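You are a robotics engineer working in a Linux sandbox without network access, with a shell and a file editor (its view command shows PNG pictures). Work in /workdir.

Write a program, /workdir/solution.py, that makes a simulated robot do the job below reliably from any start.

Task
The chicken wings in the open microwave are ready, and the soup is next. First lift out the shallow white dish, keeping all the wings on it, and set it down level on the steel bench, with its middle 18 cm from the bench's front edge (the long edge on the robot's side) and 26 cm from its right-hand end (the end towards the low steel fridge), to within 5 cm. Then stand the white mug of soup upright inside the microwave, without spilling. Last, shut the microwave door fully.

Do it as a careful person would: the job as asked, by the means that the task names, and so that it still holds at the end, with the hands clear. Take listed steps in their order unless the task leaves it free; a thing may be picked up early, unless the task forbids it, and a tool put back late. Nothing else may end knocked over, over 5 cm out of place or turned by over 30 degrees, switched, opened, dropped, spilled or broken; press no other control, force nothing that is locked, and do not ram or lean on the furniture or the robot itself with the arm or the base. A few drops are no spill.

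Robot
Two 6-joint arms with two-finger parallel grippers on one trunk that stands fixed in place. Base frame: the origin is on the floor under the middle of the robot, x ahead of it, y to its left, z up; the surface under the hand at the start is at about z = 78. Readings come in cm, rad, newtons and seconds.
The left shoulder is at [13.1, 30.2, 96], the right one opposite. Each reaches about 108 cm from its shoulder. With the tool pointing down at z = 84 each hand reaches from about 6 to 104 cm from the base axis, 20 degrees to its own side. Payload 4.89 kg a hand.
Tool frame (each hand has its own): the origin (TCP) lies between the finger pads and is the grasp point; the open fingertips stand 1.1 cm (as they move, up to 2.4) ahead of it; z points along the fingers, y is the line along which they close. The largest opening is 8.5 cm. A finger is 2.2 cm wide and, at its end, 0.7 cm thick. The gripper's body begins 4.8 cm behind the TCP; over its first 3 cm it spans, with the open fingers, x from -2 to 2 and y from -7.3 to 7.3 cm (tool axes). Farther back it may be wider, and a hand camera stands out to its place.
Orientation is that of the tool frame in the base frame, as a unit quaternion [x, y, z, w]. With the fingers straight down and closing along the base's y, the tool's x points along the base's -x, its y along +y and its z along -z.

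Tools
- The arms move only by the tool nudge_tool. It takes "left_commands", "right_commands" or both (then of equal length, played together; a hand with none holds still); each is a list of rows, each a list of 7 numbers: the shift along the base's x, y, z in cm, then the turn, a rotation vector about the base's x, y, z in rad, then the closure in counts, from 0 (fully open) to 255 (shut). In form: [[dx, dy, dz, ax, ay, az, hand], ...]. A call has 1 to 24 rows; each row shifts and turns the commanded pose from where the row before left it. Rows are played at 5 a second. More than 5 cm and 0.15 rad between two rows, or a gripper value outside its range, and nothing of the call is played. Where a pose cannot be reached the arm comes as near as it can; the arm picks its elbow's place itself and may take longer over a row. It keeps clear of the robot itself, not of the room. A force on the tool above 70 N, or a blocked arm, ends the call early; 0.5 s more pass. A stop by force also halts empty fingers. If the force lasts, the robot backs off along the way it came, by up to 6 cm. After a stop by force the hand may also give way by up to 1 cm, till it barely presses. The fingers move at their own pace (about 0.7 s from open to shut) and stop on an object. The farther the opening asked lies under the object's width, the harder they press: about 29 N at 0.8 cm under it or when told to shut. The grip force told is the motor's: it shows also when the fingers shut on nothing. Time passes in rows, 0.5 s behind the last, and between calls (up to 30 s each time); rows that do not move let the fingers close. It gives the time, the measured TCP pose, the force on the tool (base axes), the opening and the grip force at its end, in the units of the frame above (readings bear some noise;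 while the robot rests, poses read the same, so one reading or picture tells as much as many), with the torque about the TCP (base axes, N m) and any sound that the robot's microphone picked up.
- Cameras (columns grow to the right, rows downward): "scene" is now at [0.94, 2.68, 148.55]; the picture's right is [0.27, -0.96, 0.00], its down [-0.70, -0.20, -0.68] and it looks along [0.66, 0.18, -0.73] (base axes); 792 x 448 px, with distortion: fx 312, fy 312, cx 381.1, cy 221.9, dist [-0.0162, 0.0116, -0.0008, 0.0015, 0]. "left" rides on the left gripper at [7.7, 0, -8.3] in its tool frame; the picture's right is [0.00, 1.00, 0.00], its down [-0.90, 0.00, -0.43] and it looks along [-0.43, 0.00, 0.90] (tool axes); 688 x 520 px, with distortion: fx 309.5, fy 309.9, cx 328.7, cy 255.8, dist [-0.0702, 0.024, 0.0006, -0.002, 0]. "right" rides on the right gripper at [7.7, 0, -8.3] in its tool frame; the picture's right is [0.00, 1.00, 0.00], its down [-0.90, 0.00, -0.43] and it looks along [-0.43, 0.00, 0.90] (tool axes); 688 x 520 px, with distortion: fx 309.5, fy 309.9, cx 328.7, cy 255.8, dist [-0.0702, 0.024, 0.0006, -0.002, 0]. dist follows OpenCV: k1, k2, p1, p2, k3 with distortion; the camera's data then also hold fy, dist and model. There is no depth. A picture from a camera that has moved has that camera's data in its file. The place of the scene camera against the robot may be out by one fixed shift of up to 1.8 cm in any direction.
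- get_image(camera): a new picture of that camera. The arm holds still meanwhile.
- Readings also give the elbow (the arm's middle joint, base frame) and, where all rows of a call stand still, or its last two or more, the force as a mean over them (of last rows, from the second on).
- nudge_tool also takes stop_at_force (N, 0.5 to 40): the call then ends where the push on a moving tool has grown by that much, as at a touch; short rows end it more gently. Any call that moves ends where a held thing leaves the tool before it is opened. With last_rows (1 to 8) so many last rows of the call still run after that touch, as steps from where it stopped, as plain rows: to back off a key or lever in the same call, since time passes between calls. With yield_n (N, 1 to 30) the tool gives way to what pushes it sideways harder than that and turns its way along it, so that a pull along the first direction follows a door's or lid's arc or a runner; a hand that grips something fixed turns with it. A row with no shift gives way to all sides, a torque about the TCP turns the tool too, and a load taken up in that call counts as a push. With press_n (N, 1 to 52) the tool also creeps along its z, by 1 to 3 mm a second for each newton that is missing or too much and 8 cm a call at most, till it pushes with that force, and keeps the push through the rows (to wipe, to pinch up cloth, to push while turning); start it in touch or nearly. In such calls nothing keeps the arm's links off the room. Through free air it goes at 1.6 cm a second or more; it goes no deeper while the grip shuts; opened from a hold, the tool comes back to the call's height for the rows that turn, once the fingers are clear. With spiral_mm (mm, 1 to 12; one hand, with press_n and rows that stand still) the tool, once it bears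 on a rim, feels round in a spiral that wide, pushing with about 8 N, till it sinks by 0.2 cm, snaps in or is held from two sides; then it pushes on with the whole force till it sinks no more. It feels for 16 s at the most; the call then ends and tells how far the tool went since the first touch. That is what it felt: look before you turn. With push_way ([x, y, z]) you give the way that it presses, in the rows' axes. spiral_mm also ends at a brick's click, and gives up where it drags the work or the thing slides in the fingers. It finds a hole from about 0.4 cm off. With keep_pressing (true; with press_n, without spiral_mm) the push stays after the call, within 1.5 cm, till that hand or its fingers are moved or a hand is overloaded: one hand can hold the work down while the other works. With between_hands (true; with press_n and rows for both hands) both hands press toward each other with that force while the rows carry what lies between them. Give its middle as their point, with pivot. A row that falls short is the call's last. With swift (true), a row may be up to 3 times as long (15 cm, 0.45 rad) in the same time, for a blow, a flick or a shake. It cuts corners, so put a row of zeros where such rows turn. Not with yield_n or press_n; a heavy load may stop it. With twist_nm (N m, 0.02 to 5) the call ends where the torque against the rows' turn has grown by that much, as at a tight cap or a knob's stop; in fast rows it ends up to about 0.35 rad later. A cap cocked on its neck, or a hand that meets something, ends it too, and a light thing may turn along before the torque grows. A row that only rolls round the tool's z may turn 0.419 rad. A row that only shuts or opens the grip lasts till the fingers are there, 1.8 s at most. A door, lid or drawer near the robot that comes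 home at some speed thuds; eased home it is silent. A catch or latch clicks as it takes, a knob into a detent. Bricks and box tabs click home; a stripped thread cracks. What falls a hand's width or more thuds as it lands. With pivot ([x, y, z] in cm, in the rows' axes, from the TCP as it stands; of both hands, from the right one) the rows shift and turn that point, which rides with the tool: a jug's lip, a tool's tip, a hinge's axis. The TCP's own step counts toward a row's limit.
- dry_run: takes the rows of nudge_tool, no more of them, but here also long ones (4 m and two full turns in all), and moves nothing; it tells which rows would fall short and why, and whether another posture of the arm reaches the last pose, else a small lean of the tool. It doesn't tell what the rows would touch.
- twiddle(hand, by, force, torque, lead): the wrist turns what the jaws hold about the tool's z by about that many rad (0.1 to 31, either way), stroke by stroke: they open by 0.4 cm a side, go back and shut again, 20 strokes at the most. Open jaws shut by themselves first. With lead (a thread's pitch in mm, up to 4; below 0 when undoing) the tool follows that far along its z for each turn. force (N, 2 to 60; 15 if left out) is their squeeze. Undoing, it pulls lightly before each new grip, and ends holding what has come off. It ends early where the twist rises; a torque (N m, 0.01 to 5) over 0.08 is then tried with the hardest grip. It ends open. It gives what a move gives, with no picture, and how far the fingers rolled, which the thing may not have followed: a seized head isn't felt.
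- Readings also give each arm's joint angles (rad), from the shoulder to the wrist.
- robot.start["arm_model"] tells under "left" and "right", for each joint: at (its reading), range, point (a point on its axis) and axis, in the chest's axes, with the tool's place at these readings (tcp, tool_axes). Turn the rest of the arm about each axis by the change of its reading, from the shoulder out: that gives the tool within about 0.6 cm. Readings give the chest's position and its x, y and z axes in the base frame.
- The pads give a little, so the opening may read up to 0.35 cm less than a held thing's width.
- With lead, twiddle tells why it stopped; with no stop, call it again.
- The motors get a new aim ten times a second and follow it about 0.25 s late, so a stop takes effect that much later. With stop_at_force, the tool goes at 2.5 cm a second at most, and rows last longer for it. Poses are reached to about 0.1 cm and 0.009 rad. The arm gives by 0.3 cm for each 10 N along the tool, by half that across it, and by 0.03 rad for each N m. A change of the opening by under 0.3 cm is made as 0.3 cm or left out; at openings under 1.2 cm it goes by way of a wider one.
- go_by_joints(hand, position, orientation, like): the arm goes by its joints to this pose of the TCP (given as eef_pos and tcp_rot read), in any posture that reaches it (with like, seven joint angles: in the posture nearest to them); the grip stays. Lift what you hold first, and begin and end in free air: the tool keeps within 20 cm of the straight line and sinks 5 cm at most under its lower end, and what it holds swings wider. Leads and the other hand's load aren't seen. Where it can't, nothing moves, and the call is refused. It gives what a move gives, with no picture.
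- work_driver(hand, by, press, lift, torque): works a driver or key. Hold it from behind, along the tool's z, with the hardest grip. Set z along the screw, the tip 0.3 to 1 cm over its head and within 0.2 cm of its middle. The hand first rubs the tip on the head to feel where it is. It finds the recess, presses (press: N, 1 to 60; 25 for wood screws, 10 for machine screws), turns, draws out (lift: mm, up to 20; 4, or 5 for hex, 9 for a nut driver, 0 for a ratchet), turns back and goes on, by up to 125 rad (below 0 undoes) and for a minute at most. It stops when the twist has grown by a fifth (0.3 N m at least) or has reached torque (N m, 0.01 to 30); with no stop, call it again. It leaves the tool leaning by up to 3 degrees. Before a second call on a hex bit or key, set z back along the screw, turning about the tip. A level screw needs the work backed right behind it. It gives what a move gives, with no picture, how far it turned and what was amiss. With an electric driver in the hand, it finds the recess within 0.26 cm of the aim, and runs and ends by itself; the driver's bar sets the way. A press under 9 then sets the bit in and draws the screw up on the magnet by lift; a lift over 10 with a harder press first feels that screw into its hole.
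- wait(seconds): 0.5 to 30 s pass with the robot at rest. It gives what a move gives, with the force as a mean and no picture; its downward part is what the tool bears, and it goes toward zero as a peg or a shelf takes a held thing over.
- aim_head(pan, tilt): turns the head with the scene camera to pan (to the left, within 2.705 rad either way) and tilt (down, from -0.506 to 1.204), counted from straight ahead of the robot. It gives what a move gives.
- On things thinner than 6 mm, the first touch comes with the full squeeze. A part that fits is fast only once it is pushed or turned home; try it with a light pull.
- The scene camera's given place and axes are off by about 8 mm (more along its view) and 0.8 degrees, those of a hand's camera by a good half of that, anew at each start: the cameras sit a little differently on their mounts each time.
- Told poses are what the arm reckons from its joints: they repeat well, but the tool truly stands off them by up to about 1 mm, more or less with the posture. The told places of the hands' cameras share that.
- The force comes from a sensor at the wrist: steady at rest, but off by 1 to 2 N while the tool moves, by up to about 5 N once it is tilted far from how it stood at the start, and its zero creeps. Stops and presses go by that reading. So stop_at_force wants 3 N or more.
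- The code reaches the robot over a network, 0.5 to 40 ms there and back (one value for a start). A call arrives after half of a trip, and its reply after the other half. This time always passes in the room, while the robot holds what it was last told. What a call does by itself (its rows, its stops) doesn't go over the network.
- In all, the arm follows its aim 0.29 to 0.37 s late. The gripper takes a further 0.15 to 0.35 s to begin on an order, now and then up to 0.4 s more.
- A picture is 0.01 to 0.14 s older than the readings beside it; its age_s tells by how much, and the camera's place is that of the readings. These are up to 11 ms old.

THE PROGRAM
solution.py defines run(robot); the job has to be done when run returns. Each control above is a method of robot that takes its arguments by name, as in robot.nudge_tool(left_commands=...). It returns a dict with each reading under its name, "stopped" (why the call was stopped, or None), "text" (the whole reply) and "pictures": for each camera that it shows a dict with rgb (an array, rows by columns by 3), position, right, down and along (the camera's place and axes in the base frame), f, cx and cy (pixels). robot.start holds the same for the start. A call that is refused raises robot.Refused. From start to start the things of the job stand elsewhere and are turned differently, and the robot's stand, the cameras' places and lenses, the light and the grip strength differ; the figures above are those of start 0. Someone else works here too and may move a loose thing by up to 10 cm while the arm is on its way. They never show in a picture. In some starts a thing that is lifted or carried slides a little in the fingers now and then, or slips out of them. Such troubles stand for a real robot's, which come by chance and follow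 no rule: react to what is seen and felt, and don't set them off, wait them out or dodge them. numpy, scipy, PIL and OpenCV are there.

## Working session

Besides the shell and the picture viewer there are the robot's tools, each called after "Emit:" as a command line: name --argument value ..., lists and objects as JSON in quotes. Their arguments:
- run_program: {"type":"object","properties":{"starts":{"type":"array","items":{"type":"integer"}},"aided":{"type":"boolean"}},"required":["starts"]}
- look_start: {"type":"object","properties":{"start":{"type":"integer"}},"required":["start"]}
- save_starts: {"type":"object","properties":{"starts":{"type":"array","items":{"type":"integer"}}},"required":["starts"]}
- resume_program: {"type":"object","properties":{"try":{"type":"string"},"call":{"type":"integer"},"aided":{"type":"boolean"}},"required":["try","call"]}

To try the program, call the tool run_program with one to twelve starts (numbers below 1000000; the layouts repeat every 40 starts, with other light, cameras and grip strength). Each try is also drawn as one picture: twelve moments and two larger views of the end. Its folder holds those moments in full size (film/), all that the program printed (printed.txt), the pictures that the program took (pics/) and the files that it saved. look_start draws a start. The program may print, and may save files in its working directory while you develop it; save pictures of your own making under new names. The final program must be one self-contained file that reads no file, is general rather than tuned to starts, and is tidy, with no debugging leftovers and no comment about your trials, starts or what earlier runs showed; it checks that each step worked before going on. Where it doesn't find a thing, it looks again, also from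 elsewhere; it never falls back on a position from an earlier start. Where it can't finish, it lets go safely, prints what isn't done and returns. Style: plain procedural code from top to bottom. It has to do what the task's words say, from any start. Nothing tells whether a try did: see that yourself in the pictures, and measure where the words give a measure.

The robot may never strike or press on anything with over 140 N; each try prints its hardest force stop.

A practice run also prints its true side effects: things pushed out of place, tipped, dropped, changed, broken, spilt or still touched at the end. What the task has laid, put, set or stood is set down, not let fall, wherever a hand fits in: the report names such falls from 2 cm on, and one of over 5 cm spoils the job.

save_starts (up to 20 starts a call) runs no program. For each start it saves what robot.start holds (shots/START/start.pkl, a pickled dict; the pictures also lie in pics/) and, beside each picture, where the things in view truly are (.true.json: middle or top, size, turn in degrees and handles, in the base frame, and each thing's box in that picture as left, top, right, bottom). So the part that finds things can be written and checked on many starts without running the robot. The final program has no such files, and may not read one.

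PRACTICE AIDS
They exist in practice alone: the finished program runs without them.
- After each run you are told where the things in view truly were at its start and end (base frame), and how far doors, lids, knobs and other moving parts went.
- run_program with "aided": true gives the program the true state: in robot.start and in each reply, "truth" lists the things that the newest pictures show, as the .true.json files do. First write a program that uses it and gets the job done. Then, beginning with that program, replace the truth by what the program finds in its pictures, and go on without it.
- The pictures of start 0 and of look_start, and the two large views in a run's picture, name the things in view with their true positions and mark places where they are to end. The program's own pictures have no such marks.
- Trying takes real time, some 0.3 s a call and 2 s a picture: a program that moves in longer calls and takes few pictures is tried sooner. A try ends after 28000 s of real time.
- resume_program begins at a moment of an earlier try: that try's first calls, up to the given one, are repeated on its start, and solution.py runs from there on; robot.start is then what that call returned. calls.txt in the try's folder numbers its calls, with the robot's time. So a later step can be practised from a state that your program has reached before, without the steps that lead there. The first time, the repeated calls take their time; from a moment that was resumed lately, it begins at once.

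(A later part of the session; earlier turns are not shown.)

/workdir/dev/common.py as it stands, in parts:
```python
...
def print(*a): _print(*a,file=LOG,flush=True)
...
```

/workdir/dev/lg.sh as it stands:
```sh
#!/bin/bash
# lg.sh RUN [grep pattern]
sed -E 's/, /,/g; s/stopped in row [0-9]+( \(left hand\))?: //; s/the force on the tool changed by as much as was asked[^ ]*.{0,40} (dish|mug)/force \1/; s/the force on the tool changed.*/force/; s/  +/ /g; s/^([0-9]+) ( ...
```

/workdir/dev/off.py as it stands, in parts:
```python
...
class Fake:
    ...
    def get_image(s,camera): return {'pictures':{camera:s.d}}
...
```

View /workdir/runs/036_start236/film/07_129s.png

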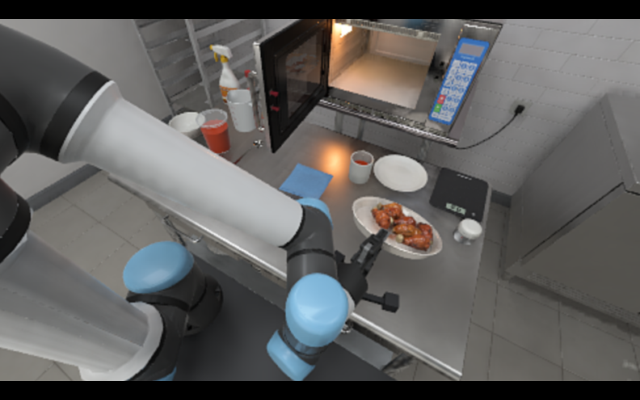

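View /tmp/a.png

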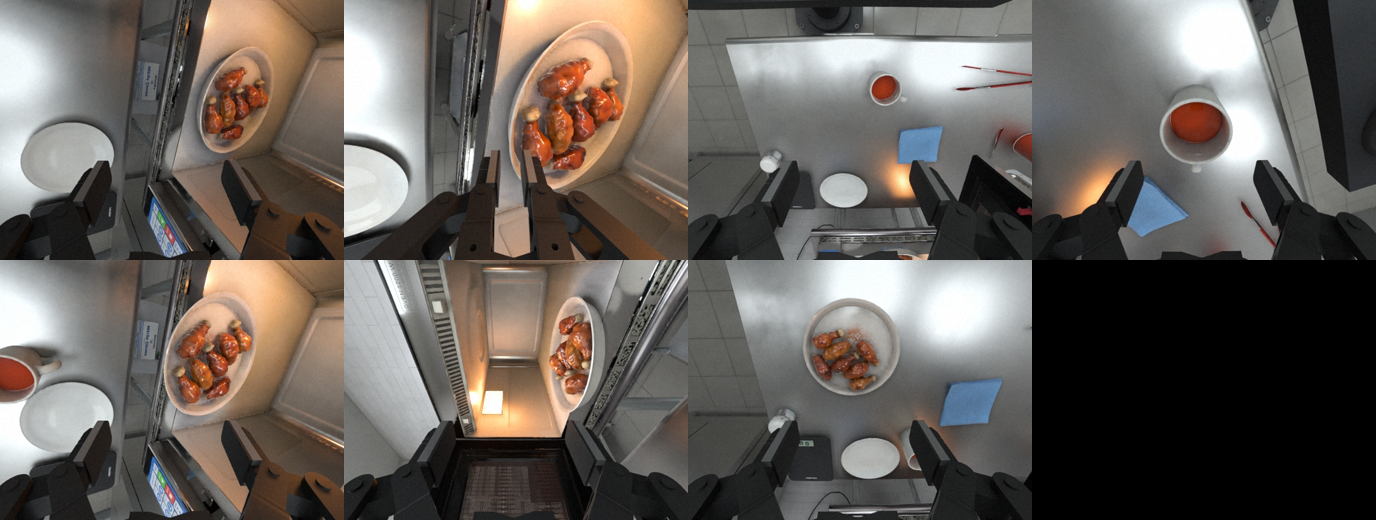

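```bash
cd /workdir; cp solution.py dev/solution_v3.py; cat > solution.py <<'EOF'
import numpy as np
def run(robot):
    s = robot.start
    for k in ("time","left_eef_pos","left_tcp_rot","left_ft_force","left_torque","left_gripper_width","left_finger_force","stopped","heard"):
        print(k, s.get(k))
    r = robot.get_image(camera="scene")
    t = r.get("truth")
    for x in (t if isinstance(t, list) else t.values() if t else []):
        if any(w in str(x) for w in ("dish", "mug")):
            print(str(x)[:400])
    robot.get_image(camera="left")
EOF
```

```text
(no output)
```

Emit:
resume_program --try "036_start236" --call 56 --aided true

```text
start 236: the program ran to its end; ended at 129 s after 2 calls; force stops 0; side effects: wing dish is still touched; picture: runs/037_start236/film.png
truly, at the start (base frame, cm): wing dish middle [111.3, 31.4, 96.7], turned -90.0 degrees; prep bench top [59.5, 43.0, 78.0], turned -90.0 degrees; mug middle [37.9, 25.0, 82.7], turned 62.0 degrees; microwave top [118.9, 33.8, 95.3], turned -90.0 degrees; microwave door middle [75.4, 52.3, 108.2], turned to 85.0 degrees (shut 0.0, open 105.0)
truly, at the end (base frame, cm): wing dish middle [42.7, 5.2, 95.6], turned -92.0 degrees; prep bench top [59.5, 43.0, 78.0], turned -90.0 degrees; mug middle [73.5, 24.5, 82.7], turned 17.0 degrees; microwave top [118.9, 33.8, 95.3], turned -90.0 degrees; microwave door middle [75.4, 52.3, 108.2], turned to 85.0 degrees (shut 0.0, open 105.0); chicken drumette middle [40.2, 0.0, 97.3], turned 109.0 degrees; chicken drumette middle [43.7, 9.2, 96.3], turned 41.0 degrees; chicken wing flat middle [42.6, 1.7, 96.1], turned -70.0 degrees; chicken drumette middle [45.5, 3.8, 95.3], turned 115.0 degrees; chicken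 wing flat middle [47.4, 6.2, 94.5], turned -68.0 degrees; chicken wing flat middle [46.3, -1.9, 94.1], turned -151.0 degrees; chicken drumette middle [50.2, 7.8, 93.3], turned 105.0 degrees; utensil drawer middle [42.5, 14.0, 66.7], slid to 0.0 (shut 0.0, open 36.0); dial middle [64.0, -15.0, 82.8], turned to 0.0 degrees (shut 0.0, open 355.0); kitchen timer middle [64.0, -15.0, 79.7], turned -110.0 degrees
truly, parts that move: microwave door turns from 0 (shut) to 105 (open) degrees: 85 at the start, 85 to 85 on the way, 85 at the end; defrost key slides from 0 (shut) to 2 (open) mm: -0 at the start, -0 to -0 on the way, -0 at the end; half power key slides from 0 (shut) to 2 (open) mm: -0 at the start, -0 to -0 on the way, -0 at the end; medium power key slides from 0 (shut) to 2 (open) mm: -0 at the start, -0 to -0 on the way, -0 at the end; full power key slides from 0 (shut) to 2 (open) mm: -0 at the start, -0 to -0 on the way, -0 at the end; number one key slides from 0 (shut) to 2 (open) mm: -0 at the start, -0 to -0 on the way, -0 at the end; time key slides from 0 (shut) to 2 (open) mm: -0 at the start, -0 to -0 on the way, -0 at the end; number three key slides from 0 (shut) to 2 (open) mm: -0 at the start, -0 to -0 on the way, -0 at the end
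time 128.7
left_eef_pos [33.39, 6.81, 99.52]
left_tcp_rot [-0.472, 0.562, -0.52, 0.438]
left_ft_force [2.3, -0.8, -10.3]
left_torque [0.08, 0.0, 0.07]
left_gripper_width 3.59
left_finger_force 37.5
stopped None
heard None
{'name': 'wing dish', 'centre': [42.7, 5.2, 95.6], 'size': [22.4, 22.4, 2.7], 'yaw': -92.0, 'tilt': 25, 'foot_top_z': [89.0, 102.3]}
{'name': 'mug', 'centre': [73.5, 24.5, 82.7], 'size': [11.6, 7.8, 9.5], 'yaw': 17.0, 'tilt': 0, 'foot_top_z': [78.0, 87.5], 'handles': [[78.6, 26.1, 83.5]]}
```

```bash
cd /workdir; cp dev/solution_v3.py solution.py; md5sum solution.py; cat dev/slides.py dev/logger.py; ls runs | sed 's/_start.*//' | uniq -c | tr '\n' ' '; for r in runs/*/log.txt; do grep -H "carry_dish" $r | head -1 | cut -c1-260; done | tail -60
```

```text
225fe6ba4176e80f3773d08fbed26c33  solution.py
import sys,re
for d in sys.argv[1:]:
    out=[];dd=[]
    for l in open(d+'/log.txt'):
        m=re.match(r'(\d+) (\S+) [\d.]+ p \[([^\]]*)\] F \[([^\]]*)\] w (\S+) gf (\S+)',l)
        if not m: continue
        p=eval(m[3]); k=re.search(r'mug\[([^\]]*)\]',l); j=re.search(r'dish\[([^\]]*)\](\S+)/(\d+)',l)
        if k and re.search('carry_mug|put_mug_in/run',m[2]) and float(m[6])>3: out.append(round(p[2]-eval(k[1])[2],1))
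        if j and re.search('clamp_dish/take|carry_dish/take|lay_dish',m[2]) and float(m[6])>5: c=eval(j[1]); dd.append(f"{((c[0]-p[0])**2+(c[1]-p[1])**2)**.5:.1f}/{j[3]}"); g=m[6]
    print(d[-7:],g,*dd,'| mug',*out)


import pickle, inspect
_LOG=open('log.txt','w'); _T={}
def log(*a): print(*a,file=_LOG,flush=True)
def _r(x): return None if x is None else np.round(np.array(x,float),2).tolist()
_run=run
def _wings(l):
    T=l.get('truth') or []; d=[t for t in T if t['name']=='wing dish']; out=[]
    for t in T:
        if 'chick' in t['name'] and d:
            q=from_frame([0,0,0,-d[0]['yaw']-90],np.array(t['centre'])-d[0]['centre'])
            out.append(f"{t['size'][0]}:({q[0]:.1f} {q[1]:.1f} {q[2]:.1f})/{t['tilt']}")
    return ' '.join(out)
class _Spy:
    def __init__(s,r): s.r=r; s.start=r.start; s.Refused=r.Refused; s.n=0; s.p=0; s.last=r.start; _T.update({t['name']:t for t in r.start.get('truth') or []})
    def __getattr__(s,k):
        def f(**kw):
            l=getattr(s.r,k)(**kw); s.n+=1
            tr={t['name']:t for t in l.get('truth') or []}; _T.update(tr)
            st=inspect.stack(0)
            who=[x.function for x in st[1:6] if x.function not in('play','<genexpr>','glide','look')][:2]
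            if k=='get_image':
                s.p+=1; name=st[2].frame.f_locals.get('what',who[0]).replace('the ','').replace(' ','_').replace("'",'')[:18]
                pickle.dump(dict(l['pictures'][kw['camera']],truth=dict(_T),tcp=s.last['left_eef_pos'],quat=s.last['left_tcp_rot'],width=s.last['left_gripper_width'],mount=st[1].frame.f_locals['rig'].mount),open(f'{s.p:02d}_{name}.pkl','wb'))
                log(s.n,'PIC',s.p,name); return l
            s.last=l
            log(s.n,'/'.join(who),l['time'],'p',l['left_eef_pos'],'F',l['left_ft_force'],'w',l['left_gripper_width'],'gf',l['left_finger_force'],('STOP '+l['stopped'][:90]) if l['stopped'] else '',l.get('heard') or '',
                *[f"{n[-4:]}{tr[n]['centre']}{tr[n]['yaw']:.0f}/{tr[n]['tilt']}" for n in('wing dish','mug') if n in tr],*(['wt',_wings(l)] if tr else []))
            return l
        return f
def _watch(name):
    g=globals()[name]
    def f(*a,**k):
        DBG.clear(); r=g(*a,**k); t=None
        if _T and r is not None:
            if 'mug' in name and 'mug' in _T: m=_T['mug']; t=r-at_height(np.array(m['centre'])-1.9*heading(m['yaw']),m['centre'][2]-4.7)
            if 'dish' in name and 'wing dish' in _T: t=r-_T['wing dish']['centre']+1.4*UP
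            if 'handle' in name: t=wrap(r-_T['mug']['yaw'])
            if 'gap' in name: t=r-_T['wing dish']['yaw']-90
        x=[]
        if 'hv' in DBG: v=DBG['hv']; x=[v.max(),v[abs(wrap(np.arange(360)-v.argmax()))>30].max()]
        if 'votes' in DBG: x=[DBG['votes'].max()]
        if 'best' in DBG: x=[DBG['best'][0]]
        log('   SEE',name,_r(r),*(['err',_r(t)] if t is not None else []),'q',_r([DBG[k] for k in('share','vote') if k in DBG]+x),*([_r(DBG['foot'])] if r is None and 'foot' in DBG else []))
        return r
    globals()[name]=f
for _n in 'find_oven find_mount_error find_bench find_dish_rim find_mug_rim find_gap find_handle find_free_spot find_door_angle'.split(): _watch(_n)
def run(robot): _run(_Spy(robot))
      1 003       1 004       1 005       6 006       1 007       6 008       1 009       1 010       3 011       1 012      10 013       1 014       1 015       1 016       6 017       2 018      10 019       1 020       1 021       1 022       1 023       6 024       1 025       1 026       6 027       1 028       1 029       1 030       8 031      12 032       1 033       1 034       1 035      12 036       1 037 runs/011_start1/log.txt:28 move/carry_dish 57.7 p [75.1, 25.61, 99.08] F [-1.1, -1.8, -3.4] w 2.66 gf 35.7   dish[84.8, 28.3, 99.0]-69/0 mug[40.4, 30.7, 82.7]124/0
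runs/011_start3/log.txt:28 move/carry_dish 58.2 p [75.09, 45.45, 98.99] F [1.6, -1.1, -7.1] w 2.67 gf 27.6   dish[84.8, 48.3, 99.1]-69/1
runs/011_start8/log.txt:28 move/carry_dish 59.9 p [75.2, 25.51, 98.9] F [-0.1, -2.6, -7.2] w 2.69 gf 30.2   dish[84.9, 28.4, 99.1]-69/0 mug[38.7, 28.6, 82.7]-108/0
runs/013_start12/log.txt:28 move/carry_dish 61.0 p [75.07, 25.65, 99.07] F [-1.7, 0.8, -7.3] w 3.05 gf 38.7   dish[85.0, 28.2, 97.9]-70/8 mug[57.3, 24.8, 82.7]-79/0
runs/013_start13/log.txt:45 move/carry_dish 90.6 p [75.03, 35.5, 99.15] F [0.4, 5.4, -9.3] w 2.68 gf 31.5   dish[84.7, 38.3, 99.1]-69/0 mug[73.9, 34.6, 82.7]17/0
runs/013_start14/log.txt:28 move/carry_dish 59.4 p [75.09, 25.46, 99.05] F [-2.9, -0.6, -1.5] w 2.67 gf 24.8   dish[84.8, 28.3, 99.1]-69/0 mug[37.9, 37.4, 82.7]66/0
runs/013_start18/log.txt:45 move/carry_dish 96.3 p [75.07, 30.55, 99.09] F [-0.3, -0.2, -9.2] w 2.67 gf 24.4   dish[84.2, 33.1, 99.3]-69/1 mug[73.7, 29.5, 82.7]17/0
runs/013_start19/log.txt:28 move/carry_dish 57.1 p [74.93, 35.55, 98.9] F [-1.9, -0.7, -3.6] w 2.68 gf 24.4   dish[84.7, 38.3, 99.0]-70/0 mug[31.2, 50.3, 82.7]-178/0
runs/013_start21/log.txt:28 move/carry_dish 58.0 p [74.94, 25.38, 98.98] F [2.1, -0.6, -10.7] w 2.68 gf 24.9   dish[84.6, 28.3, 99.0]-69/0 mug[29.5, 30.3, 82.7]-101/0
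runs/013_start31/log.txt:28 move/carry_dish 59.7 p [75.0, 35.45, 98.96] F [4.4, 0.5, -4.4] w 2.69 gf 42.3   dish[84.7, 38.2, 99.4]-69/2 mug[31.3, 43.2, 82.7]-40/0
runs/013_start32/log.txt:28 move/carry_dish 61.0 p [75.08, 25.64, 99.01] F [2.3, 0.2, -3.5] w 2.66 gf 39.9   dish[84.8, 28.3, 99.2]-69/1 mug[28.8, 27.3, 82.7]-7/0
runs/013_start6/log.txt:28 move/carry_dish 58.9 p [75.02, 25.45, 99.1] F [-3.2, 1.7, -1.8] w 2.65 gf 43.0   dish[84.7, 28.3, 99.3]-69/1 mug[30.4, 34.0, 82.7]-125/0
runs/013_start9/log.txt:28 move/carry_dish 60.1 p [75.03, 25.45, 99.12] F [-1.0, 1.9, -5.8] w 2.59 gf 37.3   dish[84.4, 28.2, 99.6]-69/3 mug[40.5, 30.9, 82.7]64/0
runs/017_start12/log.txt:28 move/carry_dish 58.5 p [75.16, 25.47, 99.34] F [-1.1, 1.0, -7.6] w 2.88 gf 31.8   dish[85.2, 28.2, 97.8]-70/9 mug[57.3, 24.8, 82.7]-79/0 wt [9, 9, 9, 9, 9, 9, 9]
runs/017_start18/log.txt:55 move/carry_dish 115.4 p [75.23, 30.65, 99.56] F [-0.2, 0.4, -8.3] w 2.67 gf 19.2   dish[85.0, 33.1, 99.0]-69/3 mug[73.8, 29.6, 82.7]17/0 wt [3, 3, 3, 3, 3, 3, 3]
runs/017_start32/log.txt:28 move/carry_dish 60.3 p [75.13, 25.49, 99.49] F [2.1, -0.3, -3.5] w 2.66 gf 23.8   dish[84.9, 28.4, 98.9]-69/4 mug[28.8, 27.3, 82.7]-7/0 wt [4, 4, 4, 4, 4, 4, 4]
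runs/017_start7/log.txt:28 move/carry_dish 58.1 p [75.02, 25.4, 99.57] F [0.3, 0.7, -7.6] w 2.69 gf 18.0   dish[84.6, 28.3, 98.9]-69/4 mug[48.9, 24.9, 82.7]-157/0 wt [4, 4, 4, 4, 4, 4, 4]
runs/017_start9/log.txt:28 move/carry_dish 58.9 p [75.16, 25.46, 99.42] F [-1.0, 1.8, -5.5] w 2.68 gf 19.3   dish[84.8, 28.2, 98.8]-70/4 mug[40.5, 30.9, 82.7]64/0 wt [4, 4, 4, 4, 4, 4, 4]
runs/018_start0/log.txt:56 move/carry_dish 125.6 p [33.97, 11.02, 99.62] F [3.4, 0.1, -6.9] w 2.52 gf 15.9   dish[42.9, 9.9, 99.3]-87/3 mug[73.6, 29.5, 82.7]17/0 wt [3, 3]
runs/018_start3/log.txt:36 move/carry_dish 85.4 p [34.61, 23.46, 99.53] F [1.3, -0.8, -7.4] w 2.67 gf 15.8   dish[43.8, 24.9, 99.0]-72/3 mug[27.3, 71.4, 82.7]91/0 wt [3, 3]
runs/019_start100/log.txt:36 move/carry_dish 85.7 p [34.13, 6.65, 99.66] F [1.0, -4.6, -10.1] w 2.64 gf 19.9   dish[43.3, 4.7, 99.2]-91/3 mug[31.9, 34.8, 82.7]57/0 wt [3, 3]
runs/019_start101/log.txt:36 move/carry_dish 85.9 p [34.37, 6.46, 99.5] F [0.5, 2.7, -3.9] w 2.67 gf 17.7   dish[43.8, 4.5, 99.0]-91/3 mug[29.5, 30.3, 82.7]-101/0 wt [3, 3]
runs/019_start102/log.txt:36 move/carry_dish 85.8 p [32.8, 11.56, 99.55] F [1.3, -1.8, -6.6] w 2.52 gf 17.1   dish[41.8, 10.4, 99.2]-87/3 mug[41.5, 32.9, 82.7]-58/0 wt [3, 3]
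runs/019_start103/log.txt:36 move/carry_dish 89.2 p [34.18, 7.95, 99.64] F [1.2, -2.7, -5.5] w 2.63 gf 18.5   dish[43.3, 6.3, 99.2]-88/3 mug[31.1, 31.3, 82.7]180/0 wt [3, 3]
runs/019_start104/log.txt:36 move/carry_dish 85.5 p [34.44, 15.59, 99.52] F [0.8, -1.3, -7.8] w 2.67 gf 17.5   dish[43.9, 15.0, 99.0]-83/4 mug[43.9, 40.4, 82.7]-20/0 wt [4, 4]
runs/019_start105/log.txt:36 move/carry_dish 87.1 p [33.28, 11.06, 99.65] F [-1.0, -1.1, -3.6] w 2.56 gf 18.1   dish[42.2, 9.6, 99.3]-88/3 mug[34.4, 36.0, 82.7]26/0 wt [3, 3]
runs/019_start106/log.txt:36 move/carry_dish 87.6 p [32.99, 7.15, 99.59] F [1.1, 2.8, -5.2] w 2.68 gf 24.2   dish[42.5, 5.3, 99.2]-91/3 mug[30.2, 28.2, 82.7]107/0 wt [3, 3]
runs/019_start107/log.txt:36 move/carry_dish 88.0 p [34.09, 6.88, 99.74] F [5.5, 0.8, -9.5] w 2.52 gf 20.3   dish[43.0, 4.9, 99.4]-91/3 mug[39.2, 29.9, 82.7]-176/0 wt [3, 3]
runs/019_start112/log.txt:36 move/carry_dish 85.7 p [34.14, 7.01, 99.66] F [-1.2, 0.7, -6.8] w 2.66 gf 16.5   dish[43.4, 5.0, 99.0]-91/4 mug[28.8, 27.3, 82.7]-7/0 wt [4, 4]
runs/019_start91/log.txt:54 move/carry_dish 121.0 p [34.37, 6.13, 99.74] F [0.4, 1.9, -3.4] w 2.64 gf 20.0   dish[43.9, 4.0, 99.1]-90/3 mug[73.5, 24.5, 82.7]17/0 wt [3, 3]
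runs/024_start100/log.txt:36 move/carry_dish 87.0 p [33.74, 6.72, 99.66] F [1.2, -4.6, -10.0] w 2.64 gf 19.2   dish[43.0, 5.3, 99.1]-91/3 mug[31.9, 34.8, 82.7]57/0 wt 7.9:(-6.4 -2.7 1.2)/3 7.6:(-4.0 4.9 1.1)/3 7.5:(-3.3 -1.7 0.9)/3 7.6:(0.1 0.1 1.0)/3 7.4:(3.6
runs/024_start102/log.txt:36 move/carry_dish 86.0 p [32.17, 11.57, 99.55] F [0.9, -1.4, -6.7] w 2.63 gf 17.7   dish[41.4, 10.4, 99.0]-87/3 mug[41.5, 32.9, 82.7]-58/0 wt 7.9:(-6.4 -2.8 1.2)/3 7.6:(-4.0 5.0 1.1)/3 7.5:(-3.3 -1.6 0.8)/3 7.6:(0.1 0.2 1.0)/3 7.4:(3
runs/024_start104/log.txt:36 move/carry_dish 86.3 p [33.9, 15.57, 99.52] F [0.9, -1.0, -7.7] w 2.51 gf 17.3   dish[43.1, 15.9, 99.1]-82/3 mug[43.9, 40.4, 82.7]-20/0 wt 7.9:(-6.3 -2.7 1.2)/3 7.6:(-3.9 5.0 1.0)/3 7.5:(-3.2 -1.6 0.8)/3 7.6:(0.0 0.2 0.9)/3 7.7:(1.
runs/024_start113/log.txt:36 move/carry_dish 86.2 p [32.02, 15.21, 99.58] F [0.3, 0.2, -7.8] w 2.6 gf 19.5   dish[41.1, 14.8, 99.1]-83/4 mug[38.0, 47.3, 82.7]3/0 wt 7.9:(-6.7 -2.7 1.2)/3 7.6:(-4.1 5.0 1.1)/4 7.5:(-3.4 -1.6 0.9)/4 7.6:(0.0 0.2 1.0)/4 7.4:(3.6 1
runs/024_start114/log.txt:55 move/carry_dish 122.1 p [33.72, 6.44, 99.53] F [1.4, -4.6, -4.9] w 2.68 gf 17.1   dish[43.0, 5.0, 99.0]-92/3 mug[73.4, 24.4, 82.7]17/0 wt 7.9:(-6.4 -2.8 1.2)/3 7.6:(-4.1 4.9 1.0)/3 7.5:(-3.2 -1.7 0.8)/3 7.6:(0.1 0.1 0.9)/3 7.4:(3.6
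runs/024_start115/log.txt:36 move/carry_dish 87.7 p [33.47, 11.78, 99.55] F [4.0, 0.4, -7.2] w 2.67 gf 15.2   dish[42.7, 10.9, 99.1]-85/3 mug[37.6, 40.6, 82.7]3/0 wt 7.9:(-6.5 -2.7 1.2)/3 7.6:(-4.1 5.0 1.0)/3 7.5:(-3.4 -1.6 0.8)/3 7.6:(0.0 0.1 0.9)/3 7.4:(3.5 
runs/028_start204/log.txt:36 carry_dish/take_dish_out 84.3 p [33.68, 15.2, 99.78] F [-2.9, -3.5, -9.4] w 2.56 gf 15.7   dish[42.8, 15.2, 99.3]-81/4 mug[46.3, 48.1, 82.7]82/0 wt 7.9:(-6.6 -2.7 1.2)/3 7.6:(-4.2 5.0 1.1)/4 7.5:(-3.5 -1.6 0.8)/4 7.6:(0.0 0.2 0.9)/
```

```bash
cd /workdir; cat > solution.py <<'EOF'
import numpy as np
def run(robot):
    s = robot.start
    print([s.get(k) for k in ("time","left_eef_pos","left_ft_force","left_torque","left_gripper_width","left_finger_force","stopped","heard")])
    r = robot.get_image(camera="scene")
    for x in r.get("truth"):
        if "dish" in x["name"]: print(x)
    robot.get_image(camera="left")
    for k in range(3):
        s = robot.wait(seconds=1.5)
        print([s.get(k) for k in ("time","left_eef_pos","left_ft_force","left_torque","left_gripper_width","left_finger_force","stopped","heard")])
    r = robot.get_image(camera="scene")
    for x in r.get("truth"):
        if "dish" in x["name"]: print(x)
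EOF
dev/lg.sh 017_start12 'clamp|carry_dish|lay_dish|shed' | cut -c1-200; dev/lg.sh 013_start12 'clamp|carry_dish|lay_dish|shed' | cut -c1-200
```

```text
23 clamp_dish 45.4 p [89.08,27.29,96.73] F [-2.0,0.5,-1.1] w 4.4 gf 0.0 dish[104.5,31.7,96.7]-69/0 mug[57.3,24.8,82.7]-79/0 wt [0,0,0,0,0,0,0]
24 feel:clamp_dish 49.0 p [94.78,28.93,96.74] F [-1.8,0.8,-1.9] w 4.4 gf 0.1 dish[104.5,31.7,96.7]-69/0 mug[57.3,24.8,82.7]-79/0 wt [0,0,0,0,0,0,0]
25 clamp_dish 50.1 p [94.76,28.91,96.5] F [-1.6,0.8,-1.5] w 4.4 gf 0.0 dish[104.5,31.7,96.7]-69/0 mug[57.3,24.8,82.7]-79/0 wt [0,0,0,0,0,0,0]
26 set_fingers:clamp_dish 52.5 p [94.75,28.91,96.62] F [-4.0,0.3,1.4] w 2.69 gf 22.7 dish[104.5,31.7,96.7]-69/0 mug[57.3,24.8,82.7]-79/0 wt [0,0,0,0,0,0,0]
27 clamp_dish/take_dish_out 54.8 p [94.83,28.97,99.29] F [-1.8,0.5,-7.9] w 2.69 gf 22.3 dish[104.6,31.8,99.5]-69/1 mug[57.3,24.8,82.7]-79/0 wt [1,1,1,1,1,1,1]
28 carry_dish 58.5 p [75.16,25.47,99.34] F [-1.1,1.0,-7.6] w 2.88 gf 31.8 dish[85.2,28.2,97.8]-70/9 mug[57.3,24.8,82.7]-79/0 wt [9,9,9,9,9,9,9]
29 carry_dish 63.6 p [34.42,6.43,99.35] F [-2.1,1.0,-8.0] w 2.88 gf 32.0 dish[44.7,4.6,97.9]-96/9 mug[57.3,24.8,82.7]-79/0 wt [9,9,9,9,9,9,9]
30 lay_dish_down 66.4 p [34.41,6.45,88.95] F [-2.2,0.6,-7.4] w 2.88 gf 32.2 dish[44.6,4.5,87.4]-97/9 mug[57.3,24.8,82.7]-79/0 wt [9,9,9,9,9,9,9]
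31 lay_dish_down 68.8 p [34.41,6.42,85.06] F [-2.1,1.0,-6.9] w 2.88 gf 31.7 dish[44.3,4.6,82.0]-96/17 mug[57.3,24.8,82.7]-79/0 wt [17,17,17,17,17,17,17]
32 feel:lay_dish_down 71.7 p [34.4,6.46,83.31] F [-2.8,1.0,-4.8] w 2.63 gf 22.3 dish[44.4,4.6,81.2]-96/12 mug[57.3,24.8,82.7]-79/0 wt [12,12,12,12,12,12,12]
33 lay_dish_down/carry_dish 75.0 p [35.98,6.14,83.4] F [-3.5,0.7,-4.1] w 7.08 gf 1.7 dish[44.9,4.5,80.2]-96/6 mug[57.3,24.8,82.7]-79/0 wt [6,6,6,6,6,6,6]
34 lay_dish_down/carry_dish 78.0 p [37.63,5.99,82.62] F [-2.8,0.8,-3.8] w 8.4 gf 0.2 dish[45.1,4.5,79.8]-96/3 mug[57.3,24.8,82.7]-79/0 wt [3,3,3,3,3,3,3]
35 lay_dish_down 81.0 p [33.22,6.69,82.68] F [-1.5,0.5,-1.1] w 8.37 gf 0.0 dish[41.7,5.0,79.4]-96/0 mug[57.3,24.8,82.7]-79/0 wt [0,0,0,0,0,0,0]
36 lay_dish_down 83.1 p [32.2,6.85,100.7] F [-1.9,0.5,-1.6] w 8.37 gf 0.1 dish[41.8,5.0,79.4]-96/0 mug[57.3,24.8,82.7]-79/0 wt [0,0,0,0,0,0,0]
38 change_posture/carry_dish 92.0 p [64.71,18.05,110.29] F [-1.6,0.6,-1.0] w 8.37 gf 0.2 dish[41.8,5.0,79.4]-96/0 mug[57.3,24.8,82.7]-79/0 wt []
23 clamp_dish 45.9 p [88.92,27.55,96.81] F [-1.8,0.7,-1.2] w 4.4 gf 0.0 dish[104.5,31.7,96.7]-70/0 mug[57.3,24.8,82.7]-79/0
24 feel:clamp_dish 49.7 p [94.72,29.12,96.78] F [-2.2,0.9,-1.5] w 4.4 gf 0.1 dish[104.5,31.7,96.7]-70/0 mug[57.3,24.8,82.7]-79/0
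25 clamp_dish 50.8 p [94.7,29.09,96.54] F [-2.0,0.8,-1.3] w 4.4 gf 0.0 dish[104.5,31.7,96.7]-70/0 mug[57.3,24.8,82.7]-79/0
26 set_fingers:clamp_dish 52.8 p [94.7,29.09,96.54] F [-1.3,0.7,-0.6] w 2.72 gf 37.9 dish[104.5,31.7,96.8]-70/1 mug[57.3,24.8,82.7]-79/0
27 clamp_dish/take_dish_out 55.7 p [94.8,29.03,99.14] F [-1.7,0.7,-8.1] w 3.05 gf 39.0 dish[104.7,31.6,98.1]-70/7 mug[57.3,24.8,82.7]-79/0
28 carry_dish 61.0 p [75.07,25.65,99.07] F [-1.7,0.8,-7.3] w 3.05 gf 38.7 dish[85.0,28.2,97.9]-70/8 mug[57.3,24.8,82.7]-79/0
29 carry_dish 64.3 p [54.35,16.08,99.06] F [-2.0,0.7,-7.8] w 3.05 gf 38.6 dish[64.6,16.5,97.9]-82/7 mug[57.3,24.8,82.7]-79/0
30 carry_dish 67.5 p [33.61,6.5,99.05] F [-2.5,1.0,-7.7] w 3.05 gf 38.4 dish[43.7,4.6,97.9]-95/8 mug[57.3,24.8,82.7]-79/0
31 lay_dish_down 70.4 p [33.6,6.54,89.04] F [-2.7,1.0,-7.4] w 3.05 gf 38.7 dish[43.7,4.7,87.8]-95/8 mug[57.3,24.8,82.7]-79/0
32 lay_dish_down 72.9 p [33.65,6.5,85.0] F [-2.4,0.6,-7.1] w 2.88 gf 38.9 dish[43.4,4.7,82.0]-95/17 mug[57.3,24.8,82.7]-79/0
33 feel:lay_dish_down 75.0 p [33.63,6.51,83.37] F [-2.9,0.4,-6.1] w 2.63 gf 38.8 dish[43.5,4.7,81.3]-95/12 mug[57.3,24.8,82.7]-79/0
34 lay_dish_down/carry_dish 78.2 p [35.13,6.24,83.35] F [-3.5,0.9,-4.0] w 7.08 gf 1.0 dish[43.9,4.7,80.2]-94/6 mug[57.3,24.8,82.7]-79/0
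35 lay_dish_down/carry_dish 81.2 p [36.9,5.96,82.7] F [-2.9,0.4,-3.6] w 8.4 gf 0.8 dish[44.1,4.7,79.9]-94/3 mug[57.3,24.8,82.7]-79/0
36 lay_dish_down 84.3 p [32.45,6.71,82.72] F [-1.5,0.5,-0.9] w 8.4 gf 0.1 dish[41.5,5.0,79.4]-95/0 mug[57.3,24.8,82.7]-79/0
37 lay_dish_down 86.5 p [31.46,6.88,100.74] F [-1.6,0.4,-1.0] w 8.4 gf 0.0 dish[41.5,5.0,79.4]-95/0 mug[57.3,24.8,82.7]-79/0
39 change_posture/carry_dish 95.1 p [64.69,18.1,110.33] F [-1.2,0.5,-0.8] w 8.4 gf 0.0 dish[41.5,5.0,79.4]-95/0 mug[57.3,24.8,82.7]-79/0
```

Emit:
resume_program --try "036_start236" --call 55 --aided true

```text
start 236: the program ran to its end; ended at 129 s after 6 calls; force stops 0; side effects: wing dish is still touched; wing is still touched; picture: runs/038_start236/film.png
truly, at the start (base frame, cm): wing dish middle [111.3, 31.4, 96.7], turned -90.0 degrees; prep bench top [59.5, 43.0, 78.0], turned -90.0 degrees; mug middle [37.9, 25.0, 82.7], turned 62.0 degrees; microwave top [118.9, 33.8, 95.3], turned -90.0 degrees; microwave door middle [75.4, 52.3, 108.2], turned to 85.0 degrees (shut 0.0, open 105.0)
truly, at the end (base frame, cm): wing dish middle [103.7, 31.7, 100.0], turned -68.0 degrees; mug middle [73.5, 24.5, 82.7], turned 17.0 degrees; microwave top [118.9, 33.8, 95.3], turned -90.0 degrees; microwave door middle [75.4, 52.3, 108.2], turned to 85.0 degrees (shut 0.0, open 105.0); chicken drumette middle [98.6, 26.7, 100.6], turned 129.0 degrees; chicken wing flat middle [101.2, 28.9, 100.6], turned -44.0 degrees; chicken drumette middle [103.6, 31.8, 101.0], turned 137.0 degrees; air filter flap middle [98.6, 27.1, 89.6], turned to 0.0 degrees (shut 0.0, open 60.0); chicken wing flat middle [106.5, 34.0, 101.0], turned -48.0 degrees; chicken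 wing flat middle [107.0, 26.2, 100.8], turned -144.0 degrees; chicken drumette middle [109.0, 36.7, 101.0], turned 135.0 degrees; start key middle [96.0, 7.8, 99.8], slid to -0.0 (shut 0.0, open 0.2); double portion key middle [96.0, 7.8, 97.2], slid to -0.0 (shut 0.0, open 0.2); stop key middle [96.0, 7.8, 103.1], slid to -0.0 (shut 0.0, open 0.2); time key middle [96.0, 7.8, 105.9], slid to -0.0 (shut 0.0, open 0.2); full power key middle [96.0, 7.8, 108.7], slid to -0.0 (shut 0.0, open 0.2)
truly, parts that move: microwave door turns from 0 (shut) to 105 (open) degrees: 85 at the start, 85 to 85 on the way, 85 at the end; defrost key slides from 0 (shut) to 2 (open) mm: -0 at the start, -0 to -0 on the way, -0 at the end; half power key slides from 0 (shut) to 2 (open) mm: -0 at the start, -0 to -0 on the way, -0 at the end; medium power key slides from 0 (shut) to 2 (open) mm: -0 at the start, -0 to -0 on the way, -0 at the end; full power key slides from 0 (shut) to 2 (open) mm: -0 at the start, -0 to -0 on the way, -0 at the end; number one key slides from 0 (shut) to 2 (open) mm: -0 at the start, -0 to -0 on the way, -0 at the end; time key slides from 0 (shut) to 2 (open) mm: -0 at the start, -0 to -0 on the way, -0 at the end; number three key slides from 0 (shut) to 2 (open) mm: -0 at the start, -0 to -0 on the way, -0 at the end
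[123.4, [94.68, 29.56, 99.5], [2.5, -2.8, -10.5], [0.04, -0.14, 0.47], 2.67, 23.0, None, None]
{'name': 'wing dish', 'centre': [103.7, 31.7, 100.0], 'size': [22.4, 22.4, 2.7], 'yaw': -68.0, 'tilt': 2, 'foot_top_z': [98.1, 101.9]}
[125.4, [94.68, 29.56, 99.5], [3.0, -3.0, -10.5], [0.04, -0.15, 0.52], 2.67, 22.9, None, None]
[127.4, [94.68, 29.56, 99.5], [3.0, -2.6, -10.2], [0.03, -0.11, 0.47], 2.67, 23.2, None, None]
[129.4, [94.68, 29.56, 99.5], [2.7, -2.5, -10.4], [0.04, -0.14, 0.43], 2.67, 22.8, None, None]
{'name': 'wing dish', 'centre': [103.7, 31.7, 100.0], 'size': [22.4, 22.4, 2.7], 'yaw': -68.0, 'tilt': 2, 'foot_top_z': [98.1, 101.9]}
```

```bash
cd /workdir; cat > solution.py <<'EOF'
def run(robot):
    s = robot.start
    print([s.get(k) for k in ("time","left_eef_pos","left_ft_force","left_torque","left_gripper_width","left_finger_force","stopped","heard")])
    r = robot.get_image(camera="scene")
    for x in r.get("truth"):
        if "mug" in x["name"]: print(x)
EOF
```

```text
(no output)
```

Emit:
resume_program --try "036_start235" --call 72 --aided true

```text
start 235: the program ran to its end; ended at 166 s after 1 calls; force stops 0; side effects: mug is still touched; picture: runs/039_start235/film.png
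truly, at the start (base frame, cm): wing dish middle [111.3, 36.4, 96.7], turned -90.0 degrees; prep bench top [59.5, 48.0, 78.0], turned -90.0 degrees; mug middle [37.6, 40.6, 82.7], turned 3.0 degrees; microwave door middle [75.4, 57.3, 108.2], turned to 85.0 degrees (shut 0.0, open 105.0)
truly, at the end (base frame, cm): wing dish middle [42.9, 10.2, 79.4], turned -83.0 degrees; prep bench top [59.5, 48.0, 78.0], turned -90.0 degrees; mug middle [37.5, 40.7, 85.0], turned 4.0 degrees; microwave top [118.9, 38.8, 95.3], turned -90.0 degrees; microwave door middle [75.4, 57.3, 108.2], turned to 85.0 degrees (shut 0.0, open 105.0); microfibre cloth middle [59.5, 44.5, 78.3], its own corners [[51.4, 51.6, 78.1], [51.4, 51.0, 78.3], [51.8, 51.1, 78.4], [52.1, 51.4, 78.6]], 27% lying open; tongs middle [36.5, 65.5, 79.5], turned -90.0 degrees; chicken drumette middle [38.4, 14.7, 80.1], turned 41.0 degrees; utensil drawer middle [42.5, 19.0, 66.7], slid to 0.0 (shut 0.0, open 36.0); chicken wing flat middle [46.2, 11.9, 80.2], turned -63.0 degrees; chicken drumette middle [49.4, 13.7, 80.1], turned 120.0 degrees; chicken drumette middle [42.9, 10.4, 80.3], turned 122.0 degrees; chicken wing flat middle [39.9, 8.2, 80.0], turned -60.0 degrees; chicken drumette middle [37.0, 6.7, 80.2], turned 114.0 degrees; chicken wing flat middle [44.7, 4.1, 80.1], turned -159.0 degrees; cutlery drawer middle [42.5, 77.0, 66.7], slid to 0.0 (shut 0.0, open 36.0)
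truly, parts that move: microwave door turns from 0 (shut) to 105 (open) degrees: 85 at the start, 85 to 85 on the way, 85 at the end; defrost key slides from 0 (shut) to 2 (open) mm: -0 at the start, -0 to -0 on the way, -0 at the end; half power key slides from 0 (shut) to 2 (open) mm: -0 at the start, -0 to -0 on the way, -0 at the end; medium power key slides from 0 (shut) to 2 (open) mm: -0 at the start, -0 to -0 on the way, -0 at the end; full power key slides from 0 (shut) to 2 (open) mm: -0 at the start, -0 to -0 on the way, -0 at the end; number one key slides from 0 (shut) to 2 (open) mm: -0 at the start, -0 to -0 on the way, -0 at the end; time key slides from 0 (shut) to 2 (open) mm: -0 at the start, -0 to -0 on the way, -0 at the end; number three key slides from 0 (shut) to 2 (open) mm: -0 at the start, -0 to -0 on the way, -0 at the end
[166.3, [35.79, 40.55, 86.76], [0.1, -0.1, -5.0], [0.02, 0.02, -0.01], 7.68, 35.6, None, None]
{'name': 'mug', 'centre': [37.5, 40.7, 85.0], 'size': [11.6, 7.8, 9.5], 'yaw': 4.0, 'tilt': 0, 'foot_top_z': [80.2, 89.7], 'handles': [[42.9, 41.1, 85.8]]}
```

```bash
cd /workdir; cp dev/solution_v3.py solution.py; md5sum solution.py
```

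```text
225fe6ba4176e80f3773d08fbed26c33  solution.py
```

```bash
cd /workdir; cat > solution.py <<'EOF'
def run(robot):
    s = robot.start
    print([s.get(k) for k in ("time","left_eef_pos","left_ft_force","left_torque","left_gripper_width","left_finger_force","stopped","heard")])
    r = robot.get_image(camera="left")
    for x in r.get("truth"):
        if "mug" in x["name"]: print(x)
EOF
```

```text
(no output)
```

Emit:
resume_program --try "036_start235" --call 73 --aided true

```text
start 235: the program ran to its end; ended at 169 s after 1 calls; force stops 0; side effects: mug is still touched; picture: runs/040_start235/film.png
truly, at the start (base frame, cm): wing dish middle [111.3, 36.4, 96.7], turned -90.0 degrees; prep bench top [59.5, 48.0, 78.0], turned -90.0 degrees; mug middle [37.6, 40.6, 82.7], turned 3.0 degrees; microwave door middle [75.4, 57.3, 108.2], turned to 85.0 degrees (shut 0.0, open 105.0)
truly, at the end (base frame, cm): wing dish middle [42.9, 10.2, 79.4], turned -83.0 degrees; prep bench top [59.5, 48.0, 78.0], turned -90.0 degrees; mug middle [42.3, 29.6, 82.7], turned 17.0 degrees; microwave top [118.9, 38.8, 95.3], turned -90.0 degrees; microwave door middle [75.4, 57.3, 108.2], turned to 85.0 degrees (shut 0.0, open 105.0); chicken drumette middle [38.4, 14.7, 80.1], turned 41.0 degrees; chicken wing flat middle [46.2, 11.9, 80.2], turned -63.0 degrees; chicken drumette middle [49.4, 13.7, 80.1], turned 120.0 degrees; chicken drumette middle [42.9, 10.4, 80.3], turned 122.0 degrees; chicken wing flat middle [39.9, 8.2, 80.0], turned -60.0 degrees; utensil drawer middle [42.5, 19.0, 66.7], slid to 0.0 (shut 0.0, open 36.0); chicken drumette middle [37.0, 6.7, 80.2], turned 114.0 degrees; microfibre cloth middle [59.5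, 44.5, 78.3], its own corners [[51.4, 51.6, 78.1], [51.4, 51.0, 78.3], [51.8, 51.1, 78.4], [52.1, 51.4, 78.6]], 27% lying open; chicken wing flat middle [44.7, 4.1, 80.1], turned -159.0 degrees; tongs middle [36.5, 65.5, 79.5], turned -90.0 degrees; side plate middle [80.5, 16.0, 79.0], turned -90.0 degrees
truly, parts that move: microwave door turns from 0 (shut) to 105 (open) degrees: 85 at the start, 85 to 85 on the way, 85 at the end; utensil drawer slides from 0 (shut) to 360 (open) mm: 0 at the start, 0 to 0 on the way, 0 at the end; cutlery drawer slides from 0 (shut) to 360 (open) mm: 0 at the start, 0 to 0 on the way, 0 at the end
[168.7, [40.66, 29.07, 86.81], [-0.8, 0.6, -1.0], [0.04, -0.07, 0.02], 7.75, 36.0, None, None]
{'name': 'mug', 'centre': [42.3, 29.6, 82.7], 'size': [11.6, 7.8, 9.5], 'yaw': 17.0, 'tilt': 0, 'foot_top_z': [78.0, 87.5], 'handles': [[47.4, 31.1, 83.5]]}
```

```bash
cd /workdir; cp dev/solution_v3.py solution.py; md5sum solution.py
```

```text
225fe6ba4176e80f3773d08fbed26c33  solution.py
```

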